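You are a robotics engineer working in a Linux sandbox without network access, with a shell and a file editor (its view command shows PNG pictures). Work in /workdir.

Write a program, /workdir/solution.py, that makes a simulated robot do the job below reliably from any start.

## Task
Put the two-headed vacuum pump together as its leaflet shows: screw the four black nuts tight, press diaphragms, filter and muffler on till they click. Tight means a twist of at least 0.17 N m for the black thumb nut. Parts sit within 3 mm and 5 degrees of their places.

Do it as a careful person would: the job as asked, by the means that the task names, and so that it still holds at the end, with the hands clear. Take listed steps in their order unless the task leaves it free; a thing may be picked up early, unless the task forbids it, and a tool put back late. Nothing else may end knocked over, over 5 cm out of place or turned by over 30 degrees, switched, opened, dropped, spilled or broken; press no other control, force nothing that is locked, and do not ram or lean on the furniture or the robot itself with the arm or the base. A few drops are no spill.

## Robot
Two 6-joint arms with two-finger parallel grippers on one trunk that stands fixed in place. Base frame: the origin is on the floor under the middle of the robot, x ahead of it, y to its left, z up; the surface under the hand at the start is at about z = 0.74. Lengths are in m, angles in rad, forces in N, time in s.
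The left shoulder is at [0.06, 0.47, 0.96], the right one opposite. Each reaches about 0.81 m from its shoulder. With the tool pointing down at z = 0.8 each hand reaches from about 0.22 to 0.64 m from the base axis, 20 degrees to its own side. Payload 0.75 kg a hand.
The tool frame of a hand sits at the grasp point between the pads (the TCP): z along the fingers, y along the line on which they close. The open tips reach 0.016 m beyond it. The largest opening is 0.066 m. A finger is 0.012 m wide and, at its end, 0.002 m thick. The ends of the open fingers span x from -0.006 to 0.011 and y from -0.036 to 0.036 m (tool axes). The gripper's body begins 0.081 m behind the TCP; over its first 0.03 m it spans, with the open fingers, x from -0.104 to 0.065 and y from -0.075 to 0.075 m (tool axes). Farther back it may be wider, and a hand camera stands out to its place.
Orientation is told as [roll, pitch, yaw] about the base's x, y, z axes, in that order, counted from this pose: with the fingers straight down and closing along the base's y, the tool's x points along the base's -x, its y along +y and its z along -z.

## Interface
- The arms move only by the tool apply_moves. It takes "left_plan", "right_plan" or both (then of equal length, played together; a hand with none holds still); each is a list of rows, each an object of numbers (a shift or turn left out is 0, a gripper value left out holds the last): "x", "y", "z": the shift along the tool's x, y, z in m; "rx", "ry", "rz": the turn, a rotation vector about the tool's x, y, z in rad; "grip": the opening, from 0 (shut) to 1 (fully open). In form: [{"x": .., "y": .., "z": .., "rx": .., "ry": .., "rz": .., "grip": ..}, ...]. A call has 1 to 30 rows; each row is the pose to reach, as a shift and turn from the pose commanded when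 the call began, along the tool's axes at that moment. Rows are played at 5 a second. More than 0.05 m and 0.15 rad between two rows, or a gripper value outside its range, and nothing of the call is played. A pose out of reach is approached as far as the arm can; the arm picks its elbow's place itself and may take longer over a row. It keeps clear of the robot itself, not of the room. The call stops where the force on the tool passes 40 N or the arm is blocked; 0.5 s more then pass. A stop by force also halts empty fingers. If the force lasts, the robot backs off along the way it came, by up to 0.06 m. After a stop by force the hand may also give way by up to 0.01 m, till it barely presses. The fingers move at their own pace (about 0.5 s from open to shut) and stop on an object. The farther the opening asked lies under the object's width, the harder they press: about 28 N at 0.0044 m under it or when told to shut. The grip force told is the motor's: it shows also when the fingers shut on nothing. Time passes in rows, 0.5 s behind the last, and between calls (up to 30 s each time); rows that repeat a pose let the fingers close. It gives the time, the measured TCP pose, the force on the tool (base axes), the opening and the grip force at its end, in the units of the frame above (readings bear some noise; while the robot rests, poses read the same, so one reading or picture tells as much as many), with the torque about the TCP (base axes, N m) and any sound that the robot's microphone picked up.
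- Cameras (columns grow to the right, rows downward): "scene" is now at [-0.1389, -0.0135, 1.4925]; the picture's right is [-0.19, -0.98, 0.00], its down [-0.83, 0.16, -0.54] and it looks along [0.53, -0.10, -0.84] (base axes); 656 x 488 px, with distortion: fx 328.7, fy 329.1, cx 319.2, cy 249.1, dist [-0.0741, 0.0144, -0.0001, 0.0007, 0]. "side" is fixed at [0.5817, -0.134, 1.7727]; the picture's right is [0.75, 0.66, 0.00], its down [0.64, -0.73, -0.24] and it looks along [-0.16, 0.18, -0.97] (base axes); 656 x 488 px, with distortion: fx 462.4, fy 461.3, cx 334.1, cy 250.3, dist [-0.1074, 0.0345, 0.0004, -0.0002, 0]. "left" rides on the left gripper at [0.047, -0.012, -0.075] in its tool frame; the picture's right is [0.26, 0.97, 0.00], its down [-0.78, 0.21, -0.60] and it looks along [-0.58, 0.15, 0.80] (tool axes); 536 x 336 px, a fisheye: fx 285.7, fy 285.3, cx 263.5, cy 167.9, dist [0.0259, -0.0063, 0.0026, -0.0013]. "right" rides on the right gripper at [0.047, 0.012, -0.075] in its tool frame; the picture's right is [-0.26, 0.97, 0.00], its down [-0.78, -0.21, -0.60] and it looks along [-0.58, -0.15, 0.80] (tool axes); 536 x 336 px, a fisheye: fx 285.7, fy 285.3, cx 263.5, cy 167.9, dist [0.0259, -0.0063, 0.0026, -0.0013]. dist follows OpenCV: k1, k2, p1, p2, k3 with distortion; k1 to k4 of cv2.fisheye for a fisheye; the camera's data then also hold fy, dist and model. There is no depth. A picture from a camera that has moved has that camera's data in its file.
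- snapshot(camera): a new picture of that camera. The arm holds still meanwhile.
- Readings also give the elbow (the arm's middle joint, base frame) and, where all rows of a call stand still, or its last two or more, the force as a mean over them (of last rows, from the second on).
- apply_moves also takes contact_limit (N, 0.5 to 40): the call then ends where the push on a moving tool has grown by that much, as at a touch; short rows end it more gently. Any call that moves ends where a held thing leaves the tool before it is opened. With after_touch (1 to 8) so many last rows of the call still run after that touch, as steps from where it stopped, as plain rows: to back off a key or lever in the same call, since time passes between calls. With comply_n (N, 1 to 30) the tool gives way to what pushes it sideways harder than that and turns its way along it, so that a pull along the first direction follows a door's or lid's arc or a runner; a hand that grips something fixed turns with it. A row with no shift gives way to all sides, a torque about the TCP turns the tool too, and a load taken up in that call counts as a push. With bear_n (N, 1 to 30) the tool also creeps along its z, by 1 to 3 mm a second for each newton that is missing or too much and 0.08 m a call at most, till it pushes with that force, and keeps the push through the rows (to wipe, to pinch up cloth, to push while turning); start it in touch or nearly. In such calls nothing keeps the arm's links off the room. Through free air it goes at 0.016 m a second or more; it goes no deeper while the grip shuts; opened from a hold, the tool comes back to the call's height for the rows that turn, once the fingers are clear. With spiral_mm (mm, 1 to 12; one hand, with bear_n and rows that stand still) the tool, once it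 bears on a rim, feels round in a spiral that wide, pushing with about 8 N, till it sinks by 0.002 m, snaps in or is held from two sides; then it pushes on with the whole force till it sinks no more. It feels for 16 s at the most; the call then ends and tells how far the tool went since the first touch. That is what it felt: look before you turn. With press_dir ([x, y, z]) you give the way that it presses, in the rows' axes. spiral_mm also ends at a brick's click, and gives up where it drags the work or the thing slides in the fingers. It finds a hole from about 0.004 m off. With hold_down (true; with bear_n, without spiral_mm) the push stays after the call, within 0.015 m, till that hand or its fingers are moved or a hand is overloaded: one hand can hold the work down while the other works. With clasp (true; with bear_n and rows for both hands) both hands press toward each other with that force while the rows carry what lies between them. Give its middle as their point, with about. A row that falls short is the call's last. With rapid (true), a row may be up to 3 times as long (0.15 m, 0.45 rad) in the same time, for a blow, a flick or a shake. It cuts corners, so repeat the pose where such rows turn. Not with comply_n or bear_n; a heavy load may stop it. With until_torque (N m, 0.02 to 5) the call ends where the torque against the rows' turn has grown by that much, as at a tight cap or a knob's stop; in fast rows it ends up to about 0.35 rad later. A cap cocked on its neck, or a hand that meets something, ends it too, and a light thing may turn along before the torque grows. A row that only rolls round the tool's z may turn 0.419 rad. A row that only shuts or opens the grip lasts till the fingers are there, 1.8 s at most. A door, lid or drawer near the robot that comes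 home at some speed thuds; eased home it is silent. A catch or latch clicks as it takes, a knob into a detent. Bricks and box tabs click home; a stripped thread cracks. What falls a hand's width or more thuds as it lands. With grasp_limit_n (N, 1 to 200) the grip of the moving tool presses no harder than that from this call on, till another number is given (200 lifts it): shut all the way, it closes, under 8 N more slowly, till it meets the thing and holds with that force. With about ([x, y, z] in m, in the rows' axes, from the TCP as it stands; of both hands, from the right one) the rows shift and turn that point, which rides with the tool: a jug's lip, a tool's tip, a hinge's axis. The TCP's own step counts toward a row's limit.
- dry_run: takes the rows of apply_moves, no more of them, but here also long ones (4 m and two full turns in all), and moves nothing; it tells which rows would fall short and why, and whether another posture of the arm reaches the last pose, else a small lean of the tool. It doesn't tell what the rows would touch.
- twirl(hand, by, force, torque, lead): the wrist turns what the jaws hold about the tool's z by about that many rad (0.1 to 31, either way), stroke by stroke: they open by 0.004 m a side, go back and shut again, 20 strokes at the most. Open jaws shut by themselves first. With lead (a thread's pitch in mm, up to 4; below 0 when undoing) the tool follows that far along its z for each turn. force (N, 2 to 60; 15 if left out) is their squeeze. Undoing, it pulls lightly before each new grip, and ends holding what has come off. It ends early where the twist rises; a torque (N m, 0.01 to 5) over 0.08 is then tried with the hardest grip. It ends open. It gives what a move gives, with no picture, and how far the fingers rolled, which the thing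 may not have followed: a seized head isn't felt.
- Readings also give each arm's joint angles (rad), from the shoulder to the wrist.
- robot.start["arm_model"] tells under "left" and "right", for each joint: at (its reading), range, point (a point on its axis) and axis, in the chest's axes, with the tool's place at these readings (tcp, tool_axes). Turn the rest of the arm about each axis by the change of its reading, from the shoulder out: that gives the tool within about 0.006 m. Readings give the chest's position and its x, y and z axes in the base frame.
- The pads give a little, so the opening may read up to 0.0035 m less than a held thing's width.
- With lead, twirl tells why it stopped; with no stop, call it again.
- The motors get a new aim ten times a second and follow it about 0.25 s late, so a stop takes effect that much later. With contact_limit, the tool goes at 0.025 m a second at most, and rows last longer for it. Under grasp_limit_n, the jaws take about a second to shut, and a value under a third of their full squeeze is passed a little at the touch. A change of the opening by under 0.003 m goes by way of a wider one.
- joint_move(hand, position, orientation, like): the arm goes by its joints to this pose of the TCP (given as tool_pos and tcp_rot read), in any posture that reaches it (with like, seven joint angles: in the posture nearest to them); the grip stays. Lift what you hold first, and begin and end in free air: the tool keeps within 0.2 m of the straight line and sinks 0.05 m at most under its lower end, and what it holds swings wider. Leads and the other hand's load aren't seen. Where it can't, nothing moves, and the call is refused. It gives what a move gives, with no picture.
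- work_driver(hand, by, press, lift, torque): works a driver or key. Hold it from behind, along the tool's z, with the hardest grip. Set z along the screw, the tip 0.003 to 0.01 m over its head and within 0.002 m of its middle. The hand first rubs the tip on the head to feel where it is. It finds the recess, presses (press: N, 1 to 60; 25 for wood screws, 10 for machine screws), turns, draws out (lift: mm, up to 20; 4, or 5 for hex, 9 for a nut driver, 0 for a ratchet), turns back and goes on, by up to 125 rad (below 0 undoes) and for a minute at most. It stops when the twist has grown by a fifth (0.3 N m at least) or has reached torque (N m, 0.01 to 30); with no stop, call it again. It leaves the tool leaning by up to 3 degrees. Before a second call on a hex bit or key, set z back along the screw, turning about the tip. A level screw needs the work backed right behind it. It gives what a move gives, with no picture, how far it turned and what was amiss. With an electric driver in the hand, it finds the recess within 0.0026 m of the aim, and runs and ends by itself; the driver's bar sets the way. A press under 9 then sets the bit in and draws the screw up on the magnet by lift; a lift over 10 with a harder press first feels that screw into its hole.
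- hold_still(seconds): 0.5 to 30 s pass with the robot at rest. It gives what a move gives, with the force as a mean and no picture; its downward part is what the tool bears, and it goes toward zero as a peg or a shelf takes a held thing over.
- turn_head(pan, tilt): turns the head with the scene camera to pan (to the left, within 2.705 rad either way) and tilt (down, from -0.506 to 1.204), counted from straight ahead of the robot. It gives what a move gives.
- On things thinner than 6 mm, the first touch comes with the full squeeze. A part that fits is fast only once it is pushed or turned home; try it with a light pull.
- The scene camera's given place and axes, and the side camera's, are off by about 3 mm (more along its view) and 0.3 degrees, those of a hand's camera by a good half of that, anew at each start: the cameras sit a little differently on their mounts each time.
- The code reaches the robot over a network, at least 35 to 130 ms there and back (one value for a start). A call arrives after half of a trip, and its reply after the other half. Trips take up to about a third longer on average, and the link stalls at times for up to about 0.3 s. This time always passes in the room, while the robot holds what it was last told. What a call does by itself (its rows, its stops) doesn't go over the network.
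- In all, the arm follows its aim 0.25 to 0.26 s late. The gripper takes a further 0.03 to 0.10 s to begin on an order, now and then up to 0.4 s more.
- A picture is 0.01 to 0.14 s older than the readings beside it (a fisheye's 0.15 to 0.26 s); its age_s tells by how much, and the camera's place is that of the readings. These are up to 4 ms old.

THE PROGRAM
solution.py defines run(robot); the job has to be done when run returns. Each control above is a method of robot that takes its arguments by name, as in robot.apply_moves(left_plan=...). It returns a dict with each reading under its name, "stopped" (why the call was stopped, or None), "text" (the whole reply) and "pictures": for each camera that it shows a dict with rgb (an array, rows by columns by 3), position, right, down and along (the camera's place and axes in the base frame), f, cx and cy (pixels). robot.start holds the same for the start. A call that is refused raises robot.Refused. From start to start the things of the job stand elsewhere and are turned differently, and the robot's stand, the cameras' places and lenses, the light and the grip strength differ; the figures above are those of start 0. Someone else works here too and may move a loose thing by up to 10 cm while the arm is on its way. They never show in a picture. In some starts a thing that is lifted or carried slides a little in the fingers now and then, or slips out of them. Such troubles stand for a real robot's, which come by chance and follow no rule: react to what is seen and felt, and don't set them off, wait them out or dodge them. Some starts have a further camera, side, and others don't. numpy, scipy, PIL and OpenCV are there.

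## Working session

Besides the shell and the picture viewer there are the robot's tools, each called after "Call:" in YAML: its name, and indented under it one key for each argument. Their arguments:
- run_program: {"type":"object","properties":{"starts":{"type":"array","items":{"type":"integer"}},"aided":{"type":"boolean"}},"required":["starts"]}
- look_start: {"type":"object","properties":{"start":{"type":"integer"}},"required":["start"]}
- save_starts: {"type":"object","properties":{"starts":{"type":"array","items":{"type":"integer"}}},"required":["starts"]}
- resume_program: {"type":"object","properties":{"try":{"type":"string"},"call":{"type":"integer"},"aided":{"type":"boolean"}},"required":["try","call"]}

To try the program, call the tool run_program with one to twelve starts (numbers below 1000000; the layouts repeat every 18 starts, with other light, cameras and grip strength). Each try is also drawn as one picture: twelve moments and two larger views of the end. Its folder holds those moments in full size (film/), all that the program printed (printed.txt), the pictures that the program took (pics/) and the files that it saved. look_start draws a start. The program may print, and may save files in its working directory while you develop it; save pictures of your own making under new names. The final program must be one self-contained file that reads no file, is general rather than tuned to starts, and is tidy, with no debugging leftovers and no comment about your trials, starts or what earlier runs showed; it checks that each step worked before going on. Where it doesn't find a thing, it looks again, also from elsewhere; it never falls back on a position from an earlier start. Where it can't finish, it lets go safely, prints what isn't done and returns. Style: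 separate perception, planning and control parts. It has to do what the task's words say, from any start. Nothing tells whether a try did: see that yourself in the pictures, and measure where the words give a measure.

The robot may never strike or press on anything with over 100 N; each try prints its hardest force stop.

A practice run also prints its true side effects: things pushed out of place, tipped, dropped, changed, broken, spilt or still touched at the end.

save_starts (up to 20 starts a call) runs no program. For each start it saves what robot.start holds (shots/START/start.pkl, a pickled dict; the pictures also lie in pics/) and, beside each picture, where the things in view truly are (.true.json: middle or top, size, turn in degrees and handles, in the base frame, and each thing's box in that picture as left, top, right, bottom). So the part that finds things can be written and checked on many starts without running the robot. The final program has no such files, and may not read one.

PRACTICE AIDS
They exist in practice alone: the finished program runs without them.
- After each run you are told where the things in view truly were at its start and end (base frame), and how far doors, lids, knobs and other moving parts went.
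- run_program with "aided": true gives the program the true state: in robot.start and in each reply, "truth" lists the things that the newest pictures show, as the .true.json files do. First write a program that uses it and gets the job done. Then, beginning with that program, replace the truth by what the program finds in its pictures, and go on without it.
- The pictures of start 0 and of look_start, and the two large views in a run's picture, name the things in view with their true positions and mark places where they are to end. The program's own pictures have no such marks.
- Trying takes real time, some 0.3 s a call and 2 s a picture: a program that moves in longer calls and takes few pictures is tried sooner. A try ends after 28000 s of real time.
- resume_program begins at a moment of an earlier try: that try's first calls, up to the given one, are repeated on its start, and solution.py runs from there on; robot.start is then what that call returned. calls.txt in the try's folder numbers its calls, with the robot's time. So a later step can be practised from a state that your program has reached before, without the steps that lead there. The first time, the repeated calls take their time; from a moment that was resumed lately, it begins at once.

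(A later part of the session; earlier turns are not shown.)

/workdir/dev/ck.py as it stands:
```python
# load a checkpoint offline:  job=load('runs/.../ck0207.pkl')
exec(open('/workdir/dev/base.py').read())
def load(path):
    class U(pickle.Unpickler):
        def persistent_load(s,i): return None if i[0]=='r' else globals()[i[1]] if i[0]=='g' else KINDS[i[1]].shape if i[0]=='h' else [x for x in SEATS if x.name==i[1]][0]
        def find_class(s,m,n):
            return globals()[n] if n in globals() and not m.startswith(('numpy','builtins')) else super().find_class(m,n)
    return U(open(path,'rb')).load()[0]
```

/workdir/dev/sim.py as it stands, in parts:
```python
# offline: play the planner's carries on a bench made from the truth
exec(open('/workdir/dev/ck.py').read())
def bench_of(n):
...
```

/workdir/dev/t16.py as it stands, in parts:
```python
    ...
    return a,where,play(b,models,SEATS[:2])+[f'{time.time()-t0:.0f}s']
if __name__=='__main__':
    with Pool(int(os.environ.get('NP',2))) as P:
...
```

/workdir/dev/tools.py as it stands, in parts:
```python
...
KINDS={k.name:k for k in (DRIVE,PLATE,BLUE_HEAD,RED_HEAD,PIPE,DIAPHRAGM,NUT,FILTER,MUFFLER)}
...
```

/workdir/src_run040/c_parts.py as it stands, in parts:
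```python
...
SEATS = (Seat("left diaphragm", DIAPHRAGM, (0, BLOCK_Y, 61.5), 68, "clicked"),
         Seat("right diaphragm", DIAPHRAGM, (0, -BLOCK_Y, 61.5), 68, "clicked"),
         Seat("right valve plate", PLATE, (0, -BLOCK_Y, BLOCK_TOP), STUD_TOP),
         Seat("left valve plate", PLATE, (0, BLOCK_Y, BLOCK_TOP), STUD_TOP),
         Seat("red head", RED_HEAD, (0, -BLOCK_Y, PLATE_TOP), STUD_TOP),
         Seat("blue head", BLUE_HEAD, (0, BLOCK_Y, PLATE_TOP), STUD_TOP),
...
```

View /workdir/dev/out/a.png

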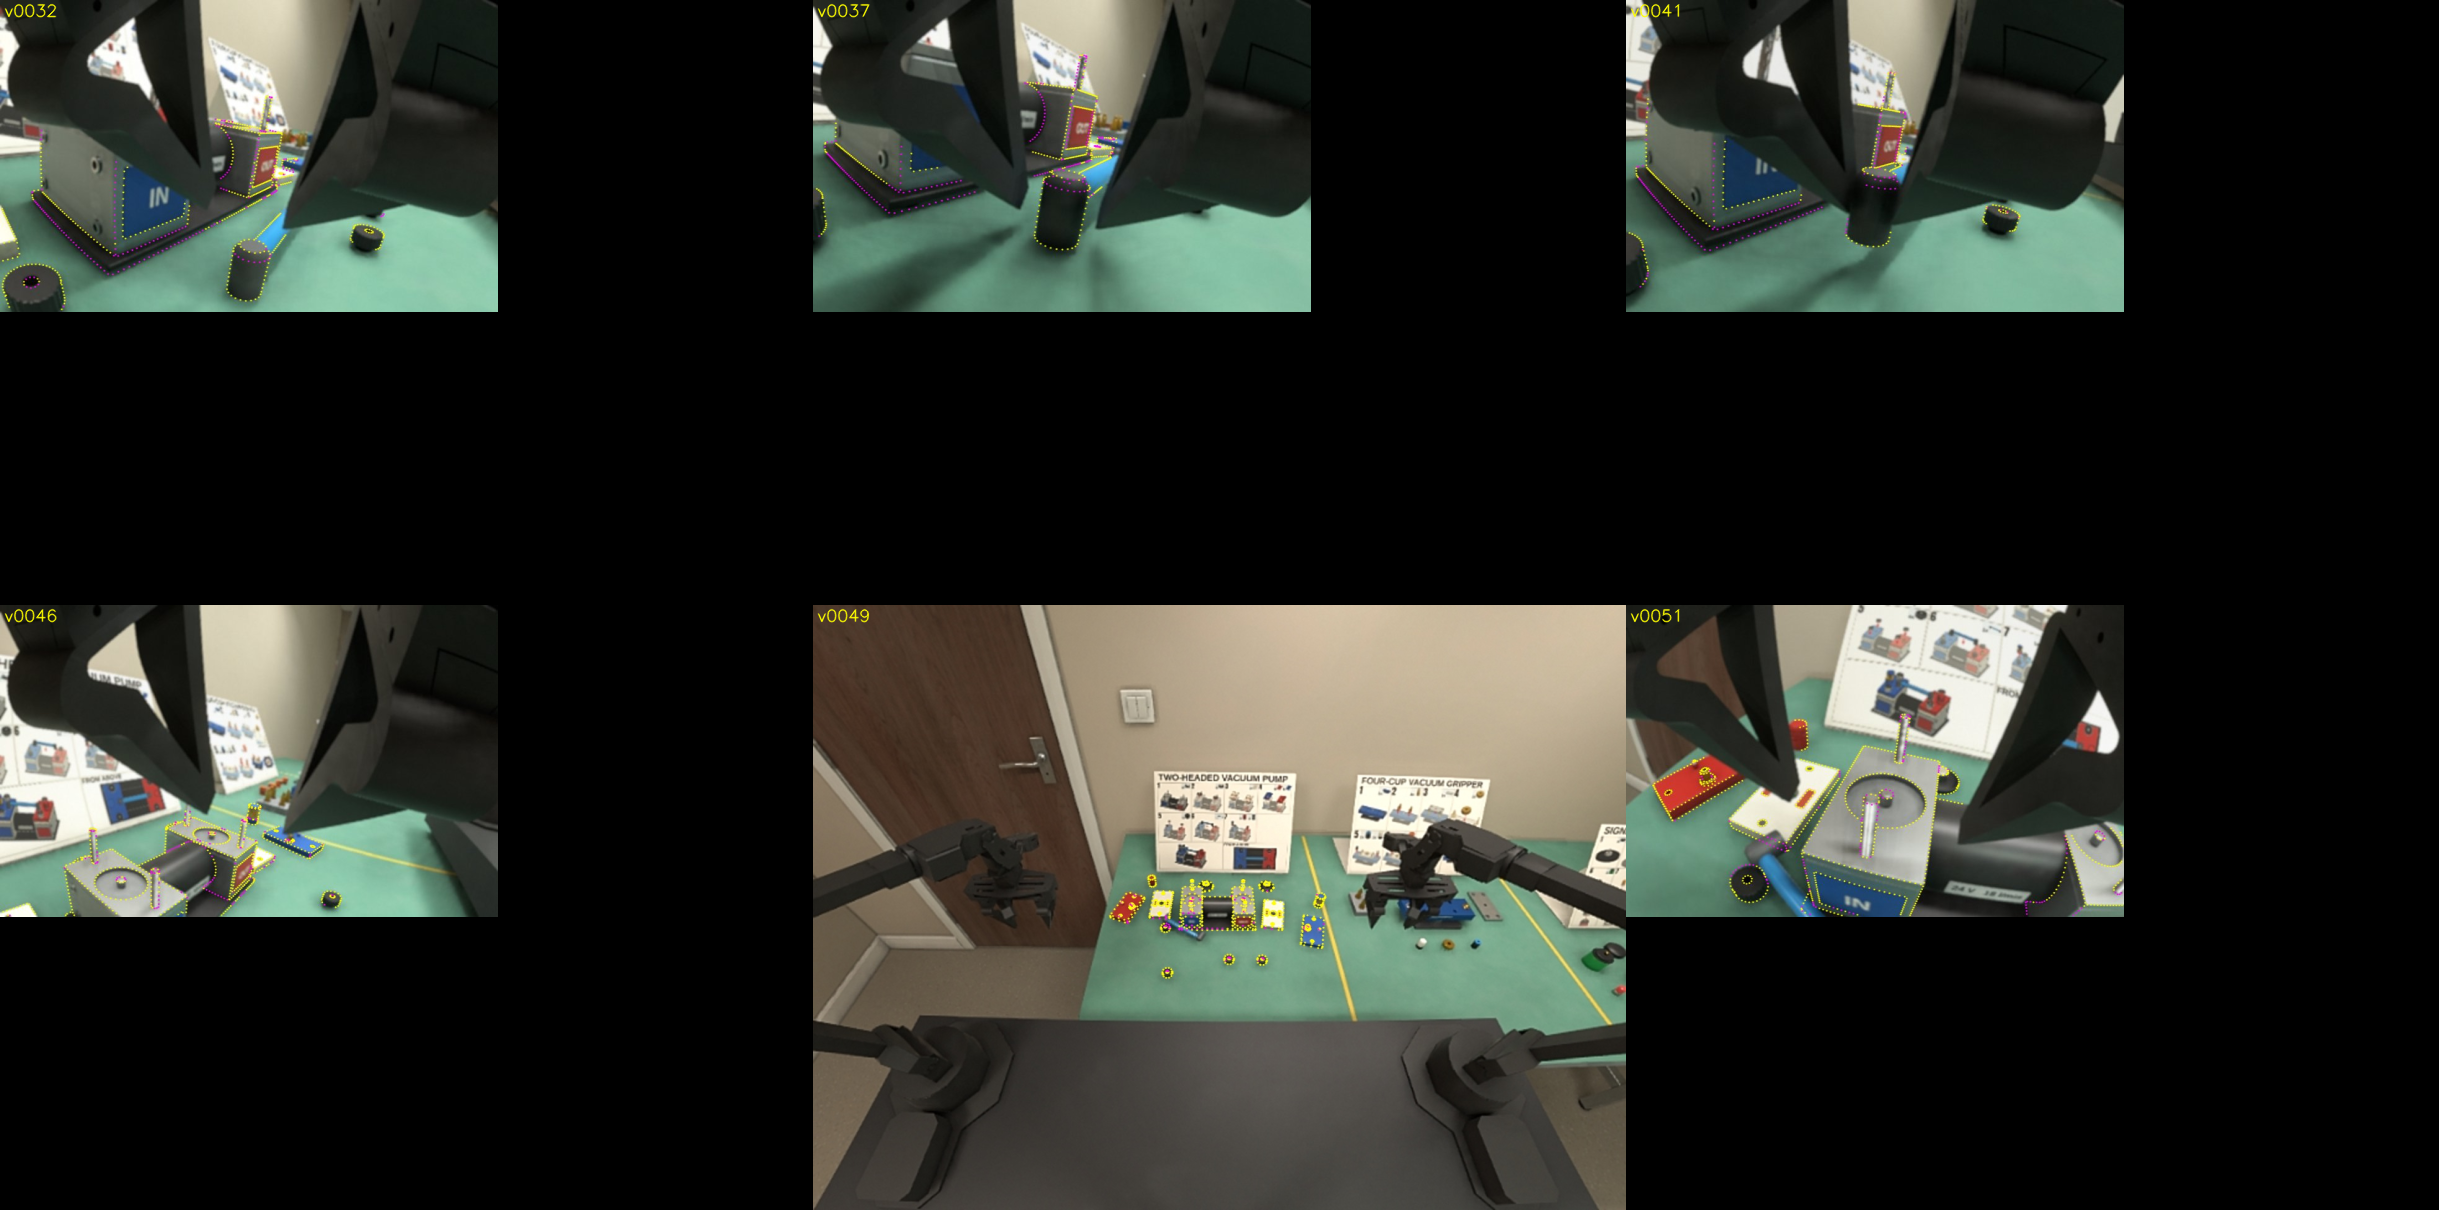

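```bash
cd /workdir; ls runs/042_start1*/fall_* | tr '\n' ' ' | sed 's#runs/042_start##g'; cat > dev/t20.py <<'E'
exec(open('/workdir/dev/ck.py').read())
def load3(path):
    class U(pickle.Unpickler):
        def persistent_load(s,i): return None if i[0]=='r' else globals()[i[1]] if i[0]=='g' else KINDS[i[1]].shape if i[0]=='h' else [x for x in SEATS if x.name==i[1]][0]
        def find_class(s,m,n):
            return globals()[n] if n in globals() and not m.startswith(('numpy','builtins')) else super().find_class(m,n)
    return U(open(path,'rb')).load()
if __name__=='__main__':
    ims=[]
    for s in (136,139,140,141,144,145,146,147):
        F=sorted(glob.glob(f'runs/042_start{s}/fall_*.pkl'))
        job,v,T=load3(F[2]); im=np.ascontiguousarray(v.rgb[::-1,::-1,::-1].astype(np.uint8)); cv2.putText(im,str(s),(5,20),0,.7,(0,255,255),2); ims.append(im)
    job,v,T=load3(sorted(glob.glob('runs/042_start141/fall_*.pkl'))[0]); ims.append(cv2.resize(v.rgb[200:368,200:468,::-1].astype(np.uint8),(536,336)))
    cv2.imwrite('dev/out/a.png',np.vstack([np.hstack(ims[i:i+3]) for i in (0,3,6)]))
E
python3 dev/t20.py; cat src/b_shapes.py
```

```text
136/fall_0112_head.pkl 136/fall_0115_r.pkl 136/fall_0118_r.pkl 136/fall_0122_l.pkl 136/fall_0125_l.pkl 137/fall_0162_head.pkl 137/fall_0165_r.pkl 137/fall_0168_r.pkl 137/fall_0172_l.pkl 137/fall_0175_l.pkl 138/fall_0102_head.pkl 138/fall_0105_l.pkl 138/fall_0108_l.pkl 138/fall_0112_r.pkl 138/fall_0115_r.pkl 139/fall_0120_head.pkl 139/fall_0123_r.pkl 139/fall_0126_r.pkl 139/fall_0131_l.pkl 139/fall_0134_l.pkl 140/fall_0192_head.pkl 140/fall_0195_l.pkl 140/fall_0198_l.pkl 140/fall_0202_r.pkl 140/fall_0205_r.pkl 141/fall_0199_head.pkl 141/fall_0202_r.pkl 141/fall_0205_r.pkl 141/fall_0210_l.pkl 141/fall_0213_l.pkl 144/fall_0181_head.pkl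 144/fall_0184_l.pkl 144/fall_0187_l.pkl 144/fall_0192_r.pkl 144/fall_0195_r.pkl 145/fall_0285_head.pkl 145/fall_0288_l.pkl 145/fall_0291_l.pkl 145/fall_0296_r.pkl 145/fall_0299_r.pkl 146/fall_0100_head.pkl 146/fall_0103_r.pkl 146/fall_0106_r.pkl 146/fall_0111_l.pkl 146/fall_0114_l.pkl 147/fall_0099_head.pkl 147/fall_0102_r.pkl 147/fall_0105_r.pkl 147/fall_0110_l.pkl 147/fall_0113_l.pkl 
# ======================================================================
# Shapes: the parts as boxes and cylinders
# ======================================================================

PAINT = {name: np.array(rgb, float) for name, rgb in dict(
    mat=(112, 162, 134), white=(240, 235, 225), red=(195, 55, 50), blue=(62, 98, 195), black=(58, 56, 56),
    metal=(175, 172, 170), brass=(165, 130, 50), sky=(70, 165, 235), orange=(220, 90, 60), hole=(28, 28, 28),
    grey=(100, 100, 102), steel=(150, 148, 146)).items()}
METAL_SIDE = np.array([80.0, 108.0, 98.0])
SIDE_SHADE = 0.6
THIN = 0.2


class Solid:
    """A box, or a cylinder along one axis. Sizes are given in mm. Marks are very thin solids."""

    def __init__(self, low, high, paint, axis=None, edges=True):
        low, high = np.array(low, float) * MM, np.array(high, float) * MM
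        self.centre, self.half = (low + high) / 2, (high - low) / 2
        self.paint, self.axis, self.edges = paint, axis, edges
        self.order = [0, 1, 2] if axis is None else [(axis + 1) % 3, (axis + 2) % 3, axis]

    def outline(self, eye, spacing):
        """Points on the edges that may show from eye, and their tangents."""
        h = self.half[self.order]
        flat = h < THIN * MM

        def along(length):
            n = int(np.clip(length / spacing, 3, 60))
            return (np.arange(n) + 0.5) / n

        points, tangents = [], []
        if self.axis is None:
            for a in np.flatnonzero(~flat):
                b, c = (a + 1) % 3, (a + 2) % 3
                for sb in ((0,) if flat[b] else (-1, 1)):
                    for sc in ((0,) if flat[c] else (-1, 1)):
                        s = along(2 * h[a])
                        line = np.zeros((len(s), 3))
                        line[:, a], line[:, b], line[:, c] = (2 * s - 1) * h[a], sb * h[b], sc * h[c]
                        points.append(line)
                        tangents.append(np.tile(np.eye(3)[a], (len(s), 1)))
        else:
            a = 2 * np.pi * along(max(2 * np.pi * h[0], 10 * spacing))
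            for end in ((0,) if flat[2] else (-1, 1)):
                points.append(np.column_stack([h[0] * np.cos(a), h[0] * np.sin(a), 0 * a + end * h[2]]))
                tangents.append(np.column_stack([-np.sin(a), np.cos(a), 0 * a]))
            e = (eye - self.centre)[self.order]
            if not flat[2] and np.hypot(e[0], e[1]) > h[0] * 1.01:
                s = along(2 * h[2])
                for side in (-1, 1):
                    a = np.arctan2(e[1], e[0]) + side * np.arccos(h[0] / np.hypot(e[0], e[1]))
                    points.append(np.column_stack([0 * s + h[0] * np.cos(a), 0 * s + h[0] * np.sin(a),
                                                   (2 * s - 1) * h[2]]))
                    tangents.append(np.tile(UP, (len(s), 1)))
        back = np.argsort(self.order)
        return np.vstack(points)[:, back] + self.centre, np.vstack(tangents)[:, back]

    def pierce(self, eye, rays):
        """Where the rays enter and leave, and the axis of the face they enter (3 for a curved one)."""
        o, h = (eye - self.centre)[self.order], self.half[self.order]
        d = rays[:, self.order]
        d = np.where(np.abs(d) < 1e-9, 1e-9, d)
        mid, half = -o / d, h / np.abs(d)
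        enter, leave = mid - half, mid + half
        if self.axis is None:
            return enter.max(1), leave.min(1), enter.argmax(1)
        a = d[:, 0] ** 2 + d[:, 1] ** 2
        b = (d[:, 0] * o[0] + d[:, 1] * o[1]) / a
        square = b * b - (o[0] ** 2 + o[1] ** 2 - h[0] ** 2) / a
        root = np.sqrt(np.maximum(square, 0))
        out = np.where(square > 0, np.minimum(root - b, leave[:, 2]), -np.inf)
        return np.maximum(-b - root, enter[:, 2]), out, np.where(enter[:, 2] > -b - root, self.axis, 3)

    def distance(self, points):
        """The signed distance of points from the surface."""
        h = self.half[self.order]
        d = (points - self.centre)[..., self.order]
        if self.axis is None:
            d = np.abs(d) - h
        else:
            d = np.stack([np.hypot(d[..., 0], d[..., 1]) - h[0], np.abs(d[..., 2]) - h[2]], -1)
        return np.linalg.norm(np.maximum(d, 0), axis=-1) + np.minimum(d.max(-1), 0)

    def colours(self):
        """The colour expected on the faces across x, y and z, and on a curved one."""
        top = PAINT[self.paint]
        side = METAL_SIDE if self.paint == "metal" else top * SIDE_SHADE
        return np.array([side, side, top, top * 0.85 if self.axis != 2 or self.paint == "steel" else side])


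def box(x, y, z, paint, edges=True):
    return Solid((x[0], y[0], z[0]), (x[1], y[1], z[1]), paint, None, edges)


def post(x, y, radius, z, paint, edges=True):
    return Solid((x - radius, y - radius, z[0]), (x + radius, y + radius, z[1]), paint, 2, edges)


def disc(x, y, radius, z, paint):
    return post(x, y, radius, (z, z + THIN / 2), paint)


def roller(y, z, radius, paint):
    return Solid((-radius, y[0], z - radius), (radius, y[1], z + radius), paint, 1)


class Shape:
    """A rigid set of solids. Its origin is the middle of its underside."""

    def __init__(self, solids):
        self.solids = list(solids)
        self.low = np.min([s.centre - s.half for s in self.solids], 0)
        self.high = np.max([s.centre + s.half for s in self.solids], 0)
        self.middle = (self.low + self.high) / 2
        self.radius = np.linalg.norm(self.high - self.low) / 2
        self.colours = np.array([s.colours() for s in self.solids])

    def outline(self, eye, spacing):
        pieces = [s.outline(eye, spacing) for s in self.solids if s.edges]
        return np.vstack([p for p, _ in pieces]), np.vstack([t for _, t in pieces])

    def cast(self, eye, rays, chord=0.0):
        """For each unit ray: the distance to the first hit (inf for none), the solid and the face."""
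        depth, which, face = np.full(len(rays), np.inf), np.full(len(rays), -1), np.zeros(len(rays), int)
        for i, solid in enumerate(self.solids):
            enter, leave, side = solid.pierce(eye, rays)
            hit = (leave - enter > chord) & (enter > 0) & (enter < depth)
            depth[hit], which[hit], face[hit] = enter[hit], i, side[hit]
        return depth, which, face

    def distance(self, points):
        return np.min([s.distance(points) for s in self.solids if s.half.min() > THIN * MM], 0)
```

View /workdir/dev/out/a.png

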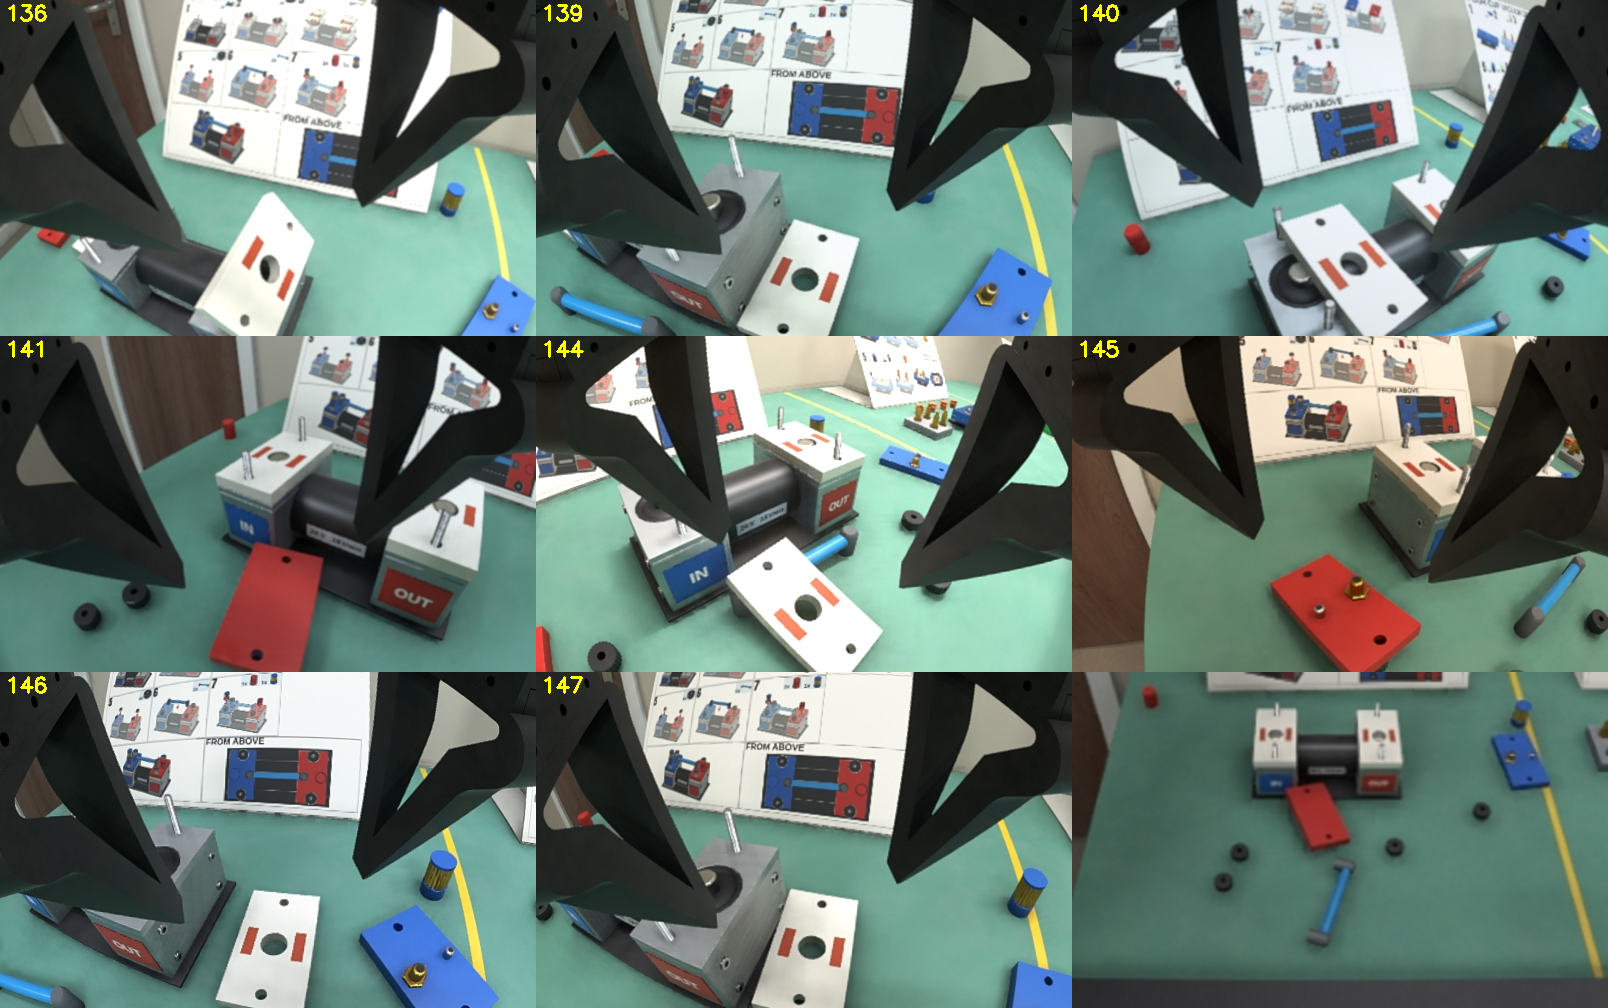

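```bash
cd /workdir; cp -r src src_run042 2>/dev/null; wc -l src/*.py
```

```text
   143 src/a_geometry.py
   135 src/b_shapes.py
   128 src/c_parts.py
   521 src/d_perception.py
   541 src/e_planning.py
   239 src/f_control.py
   246 src/g_handling.py
   281 src/h_job.py
  2234 total
```

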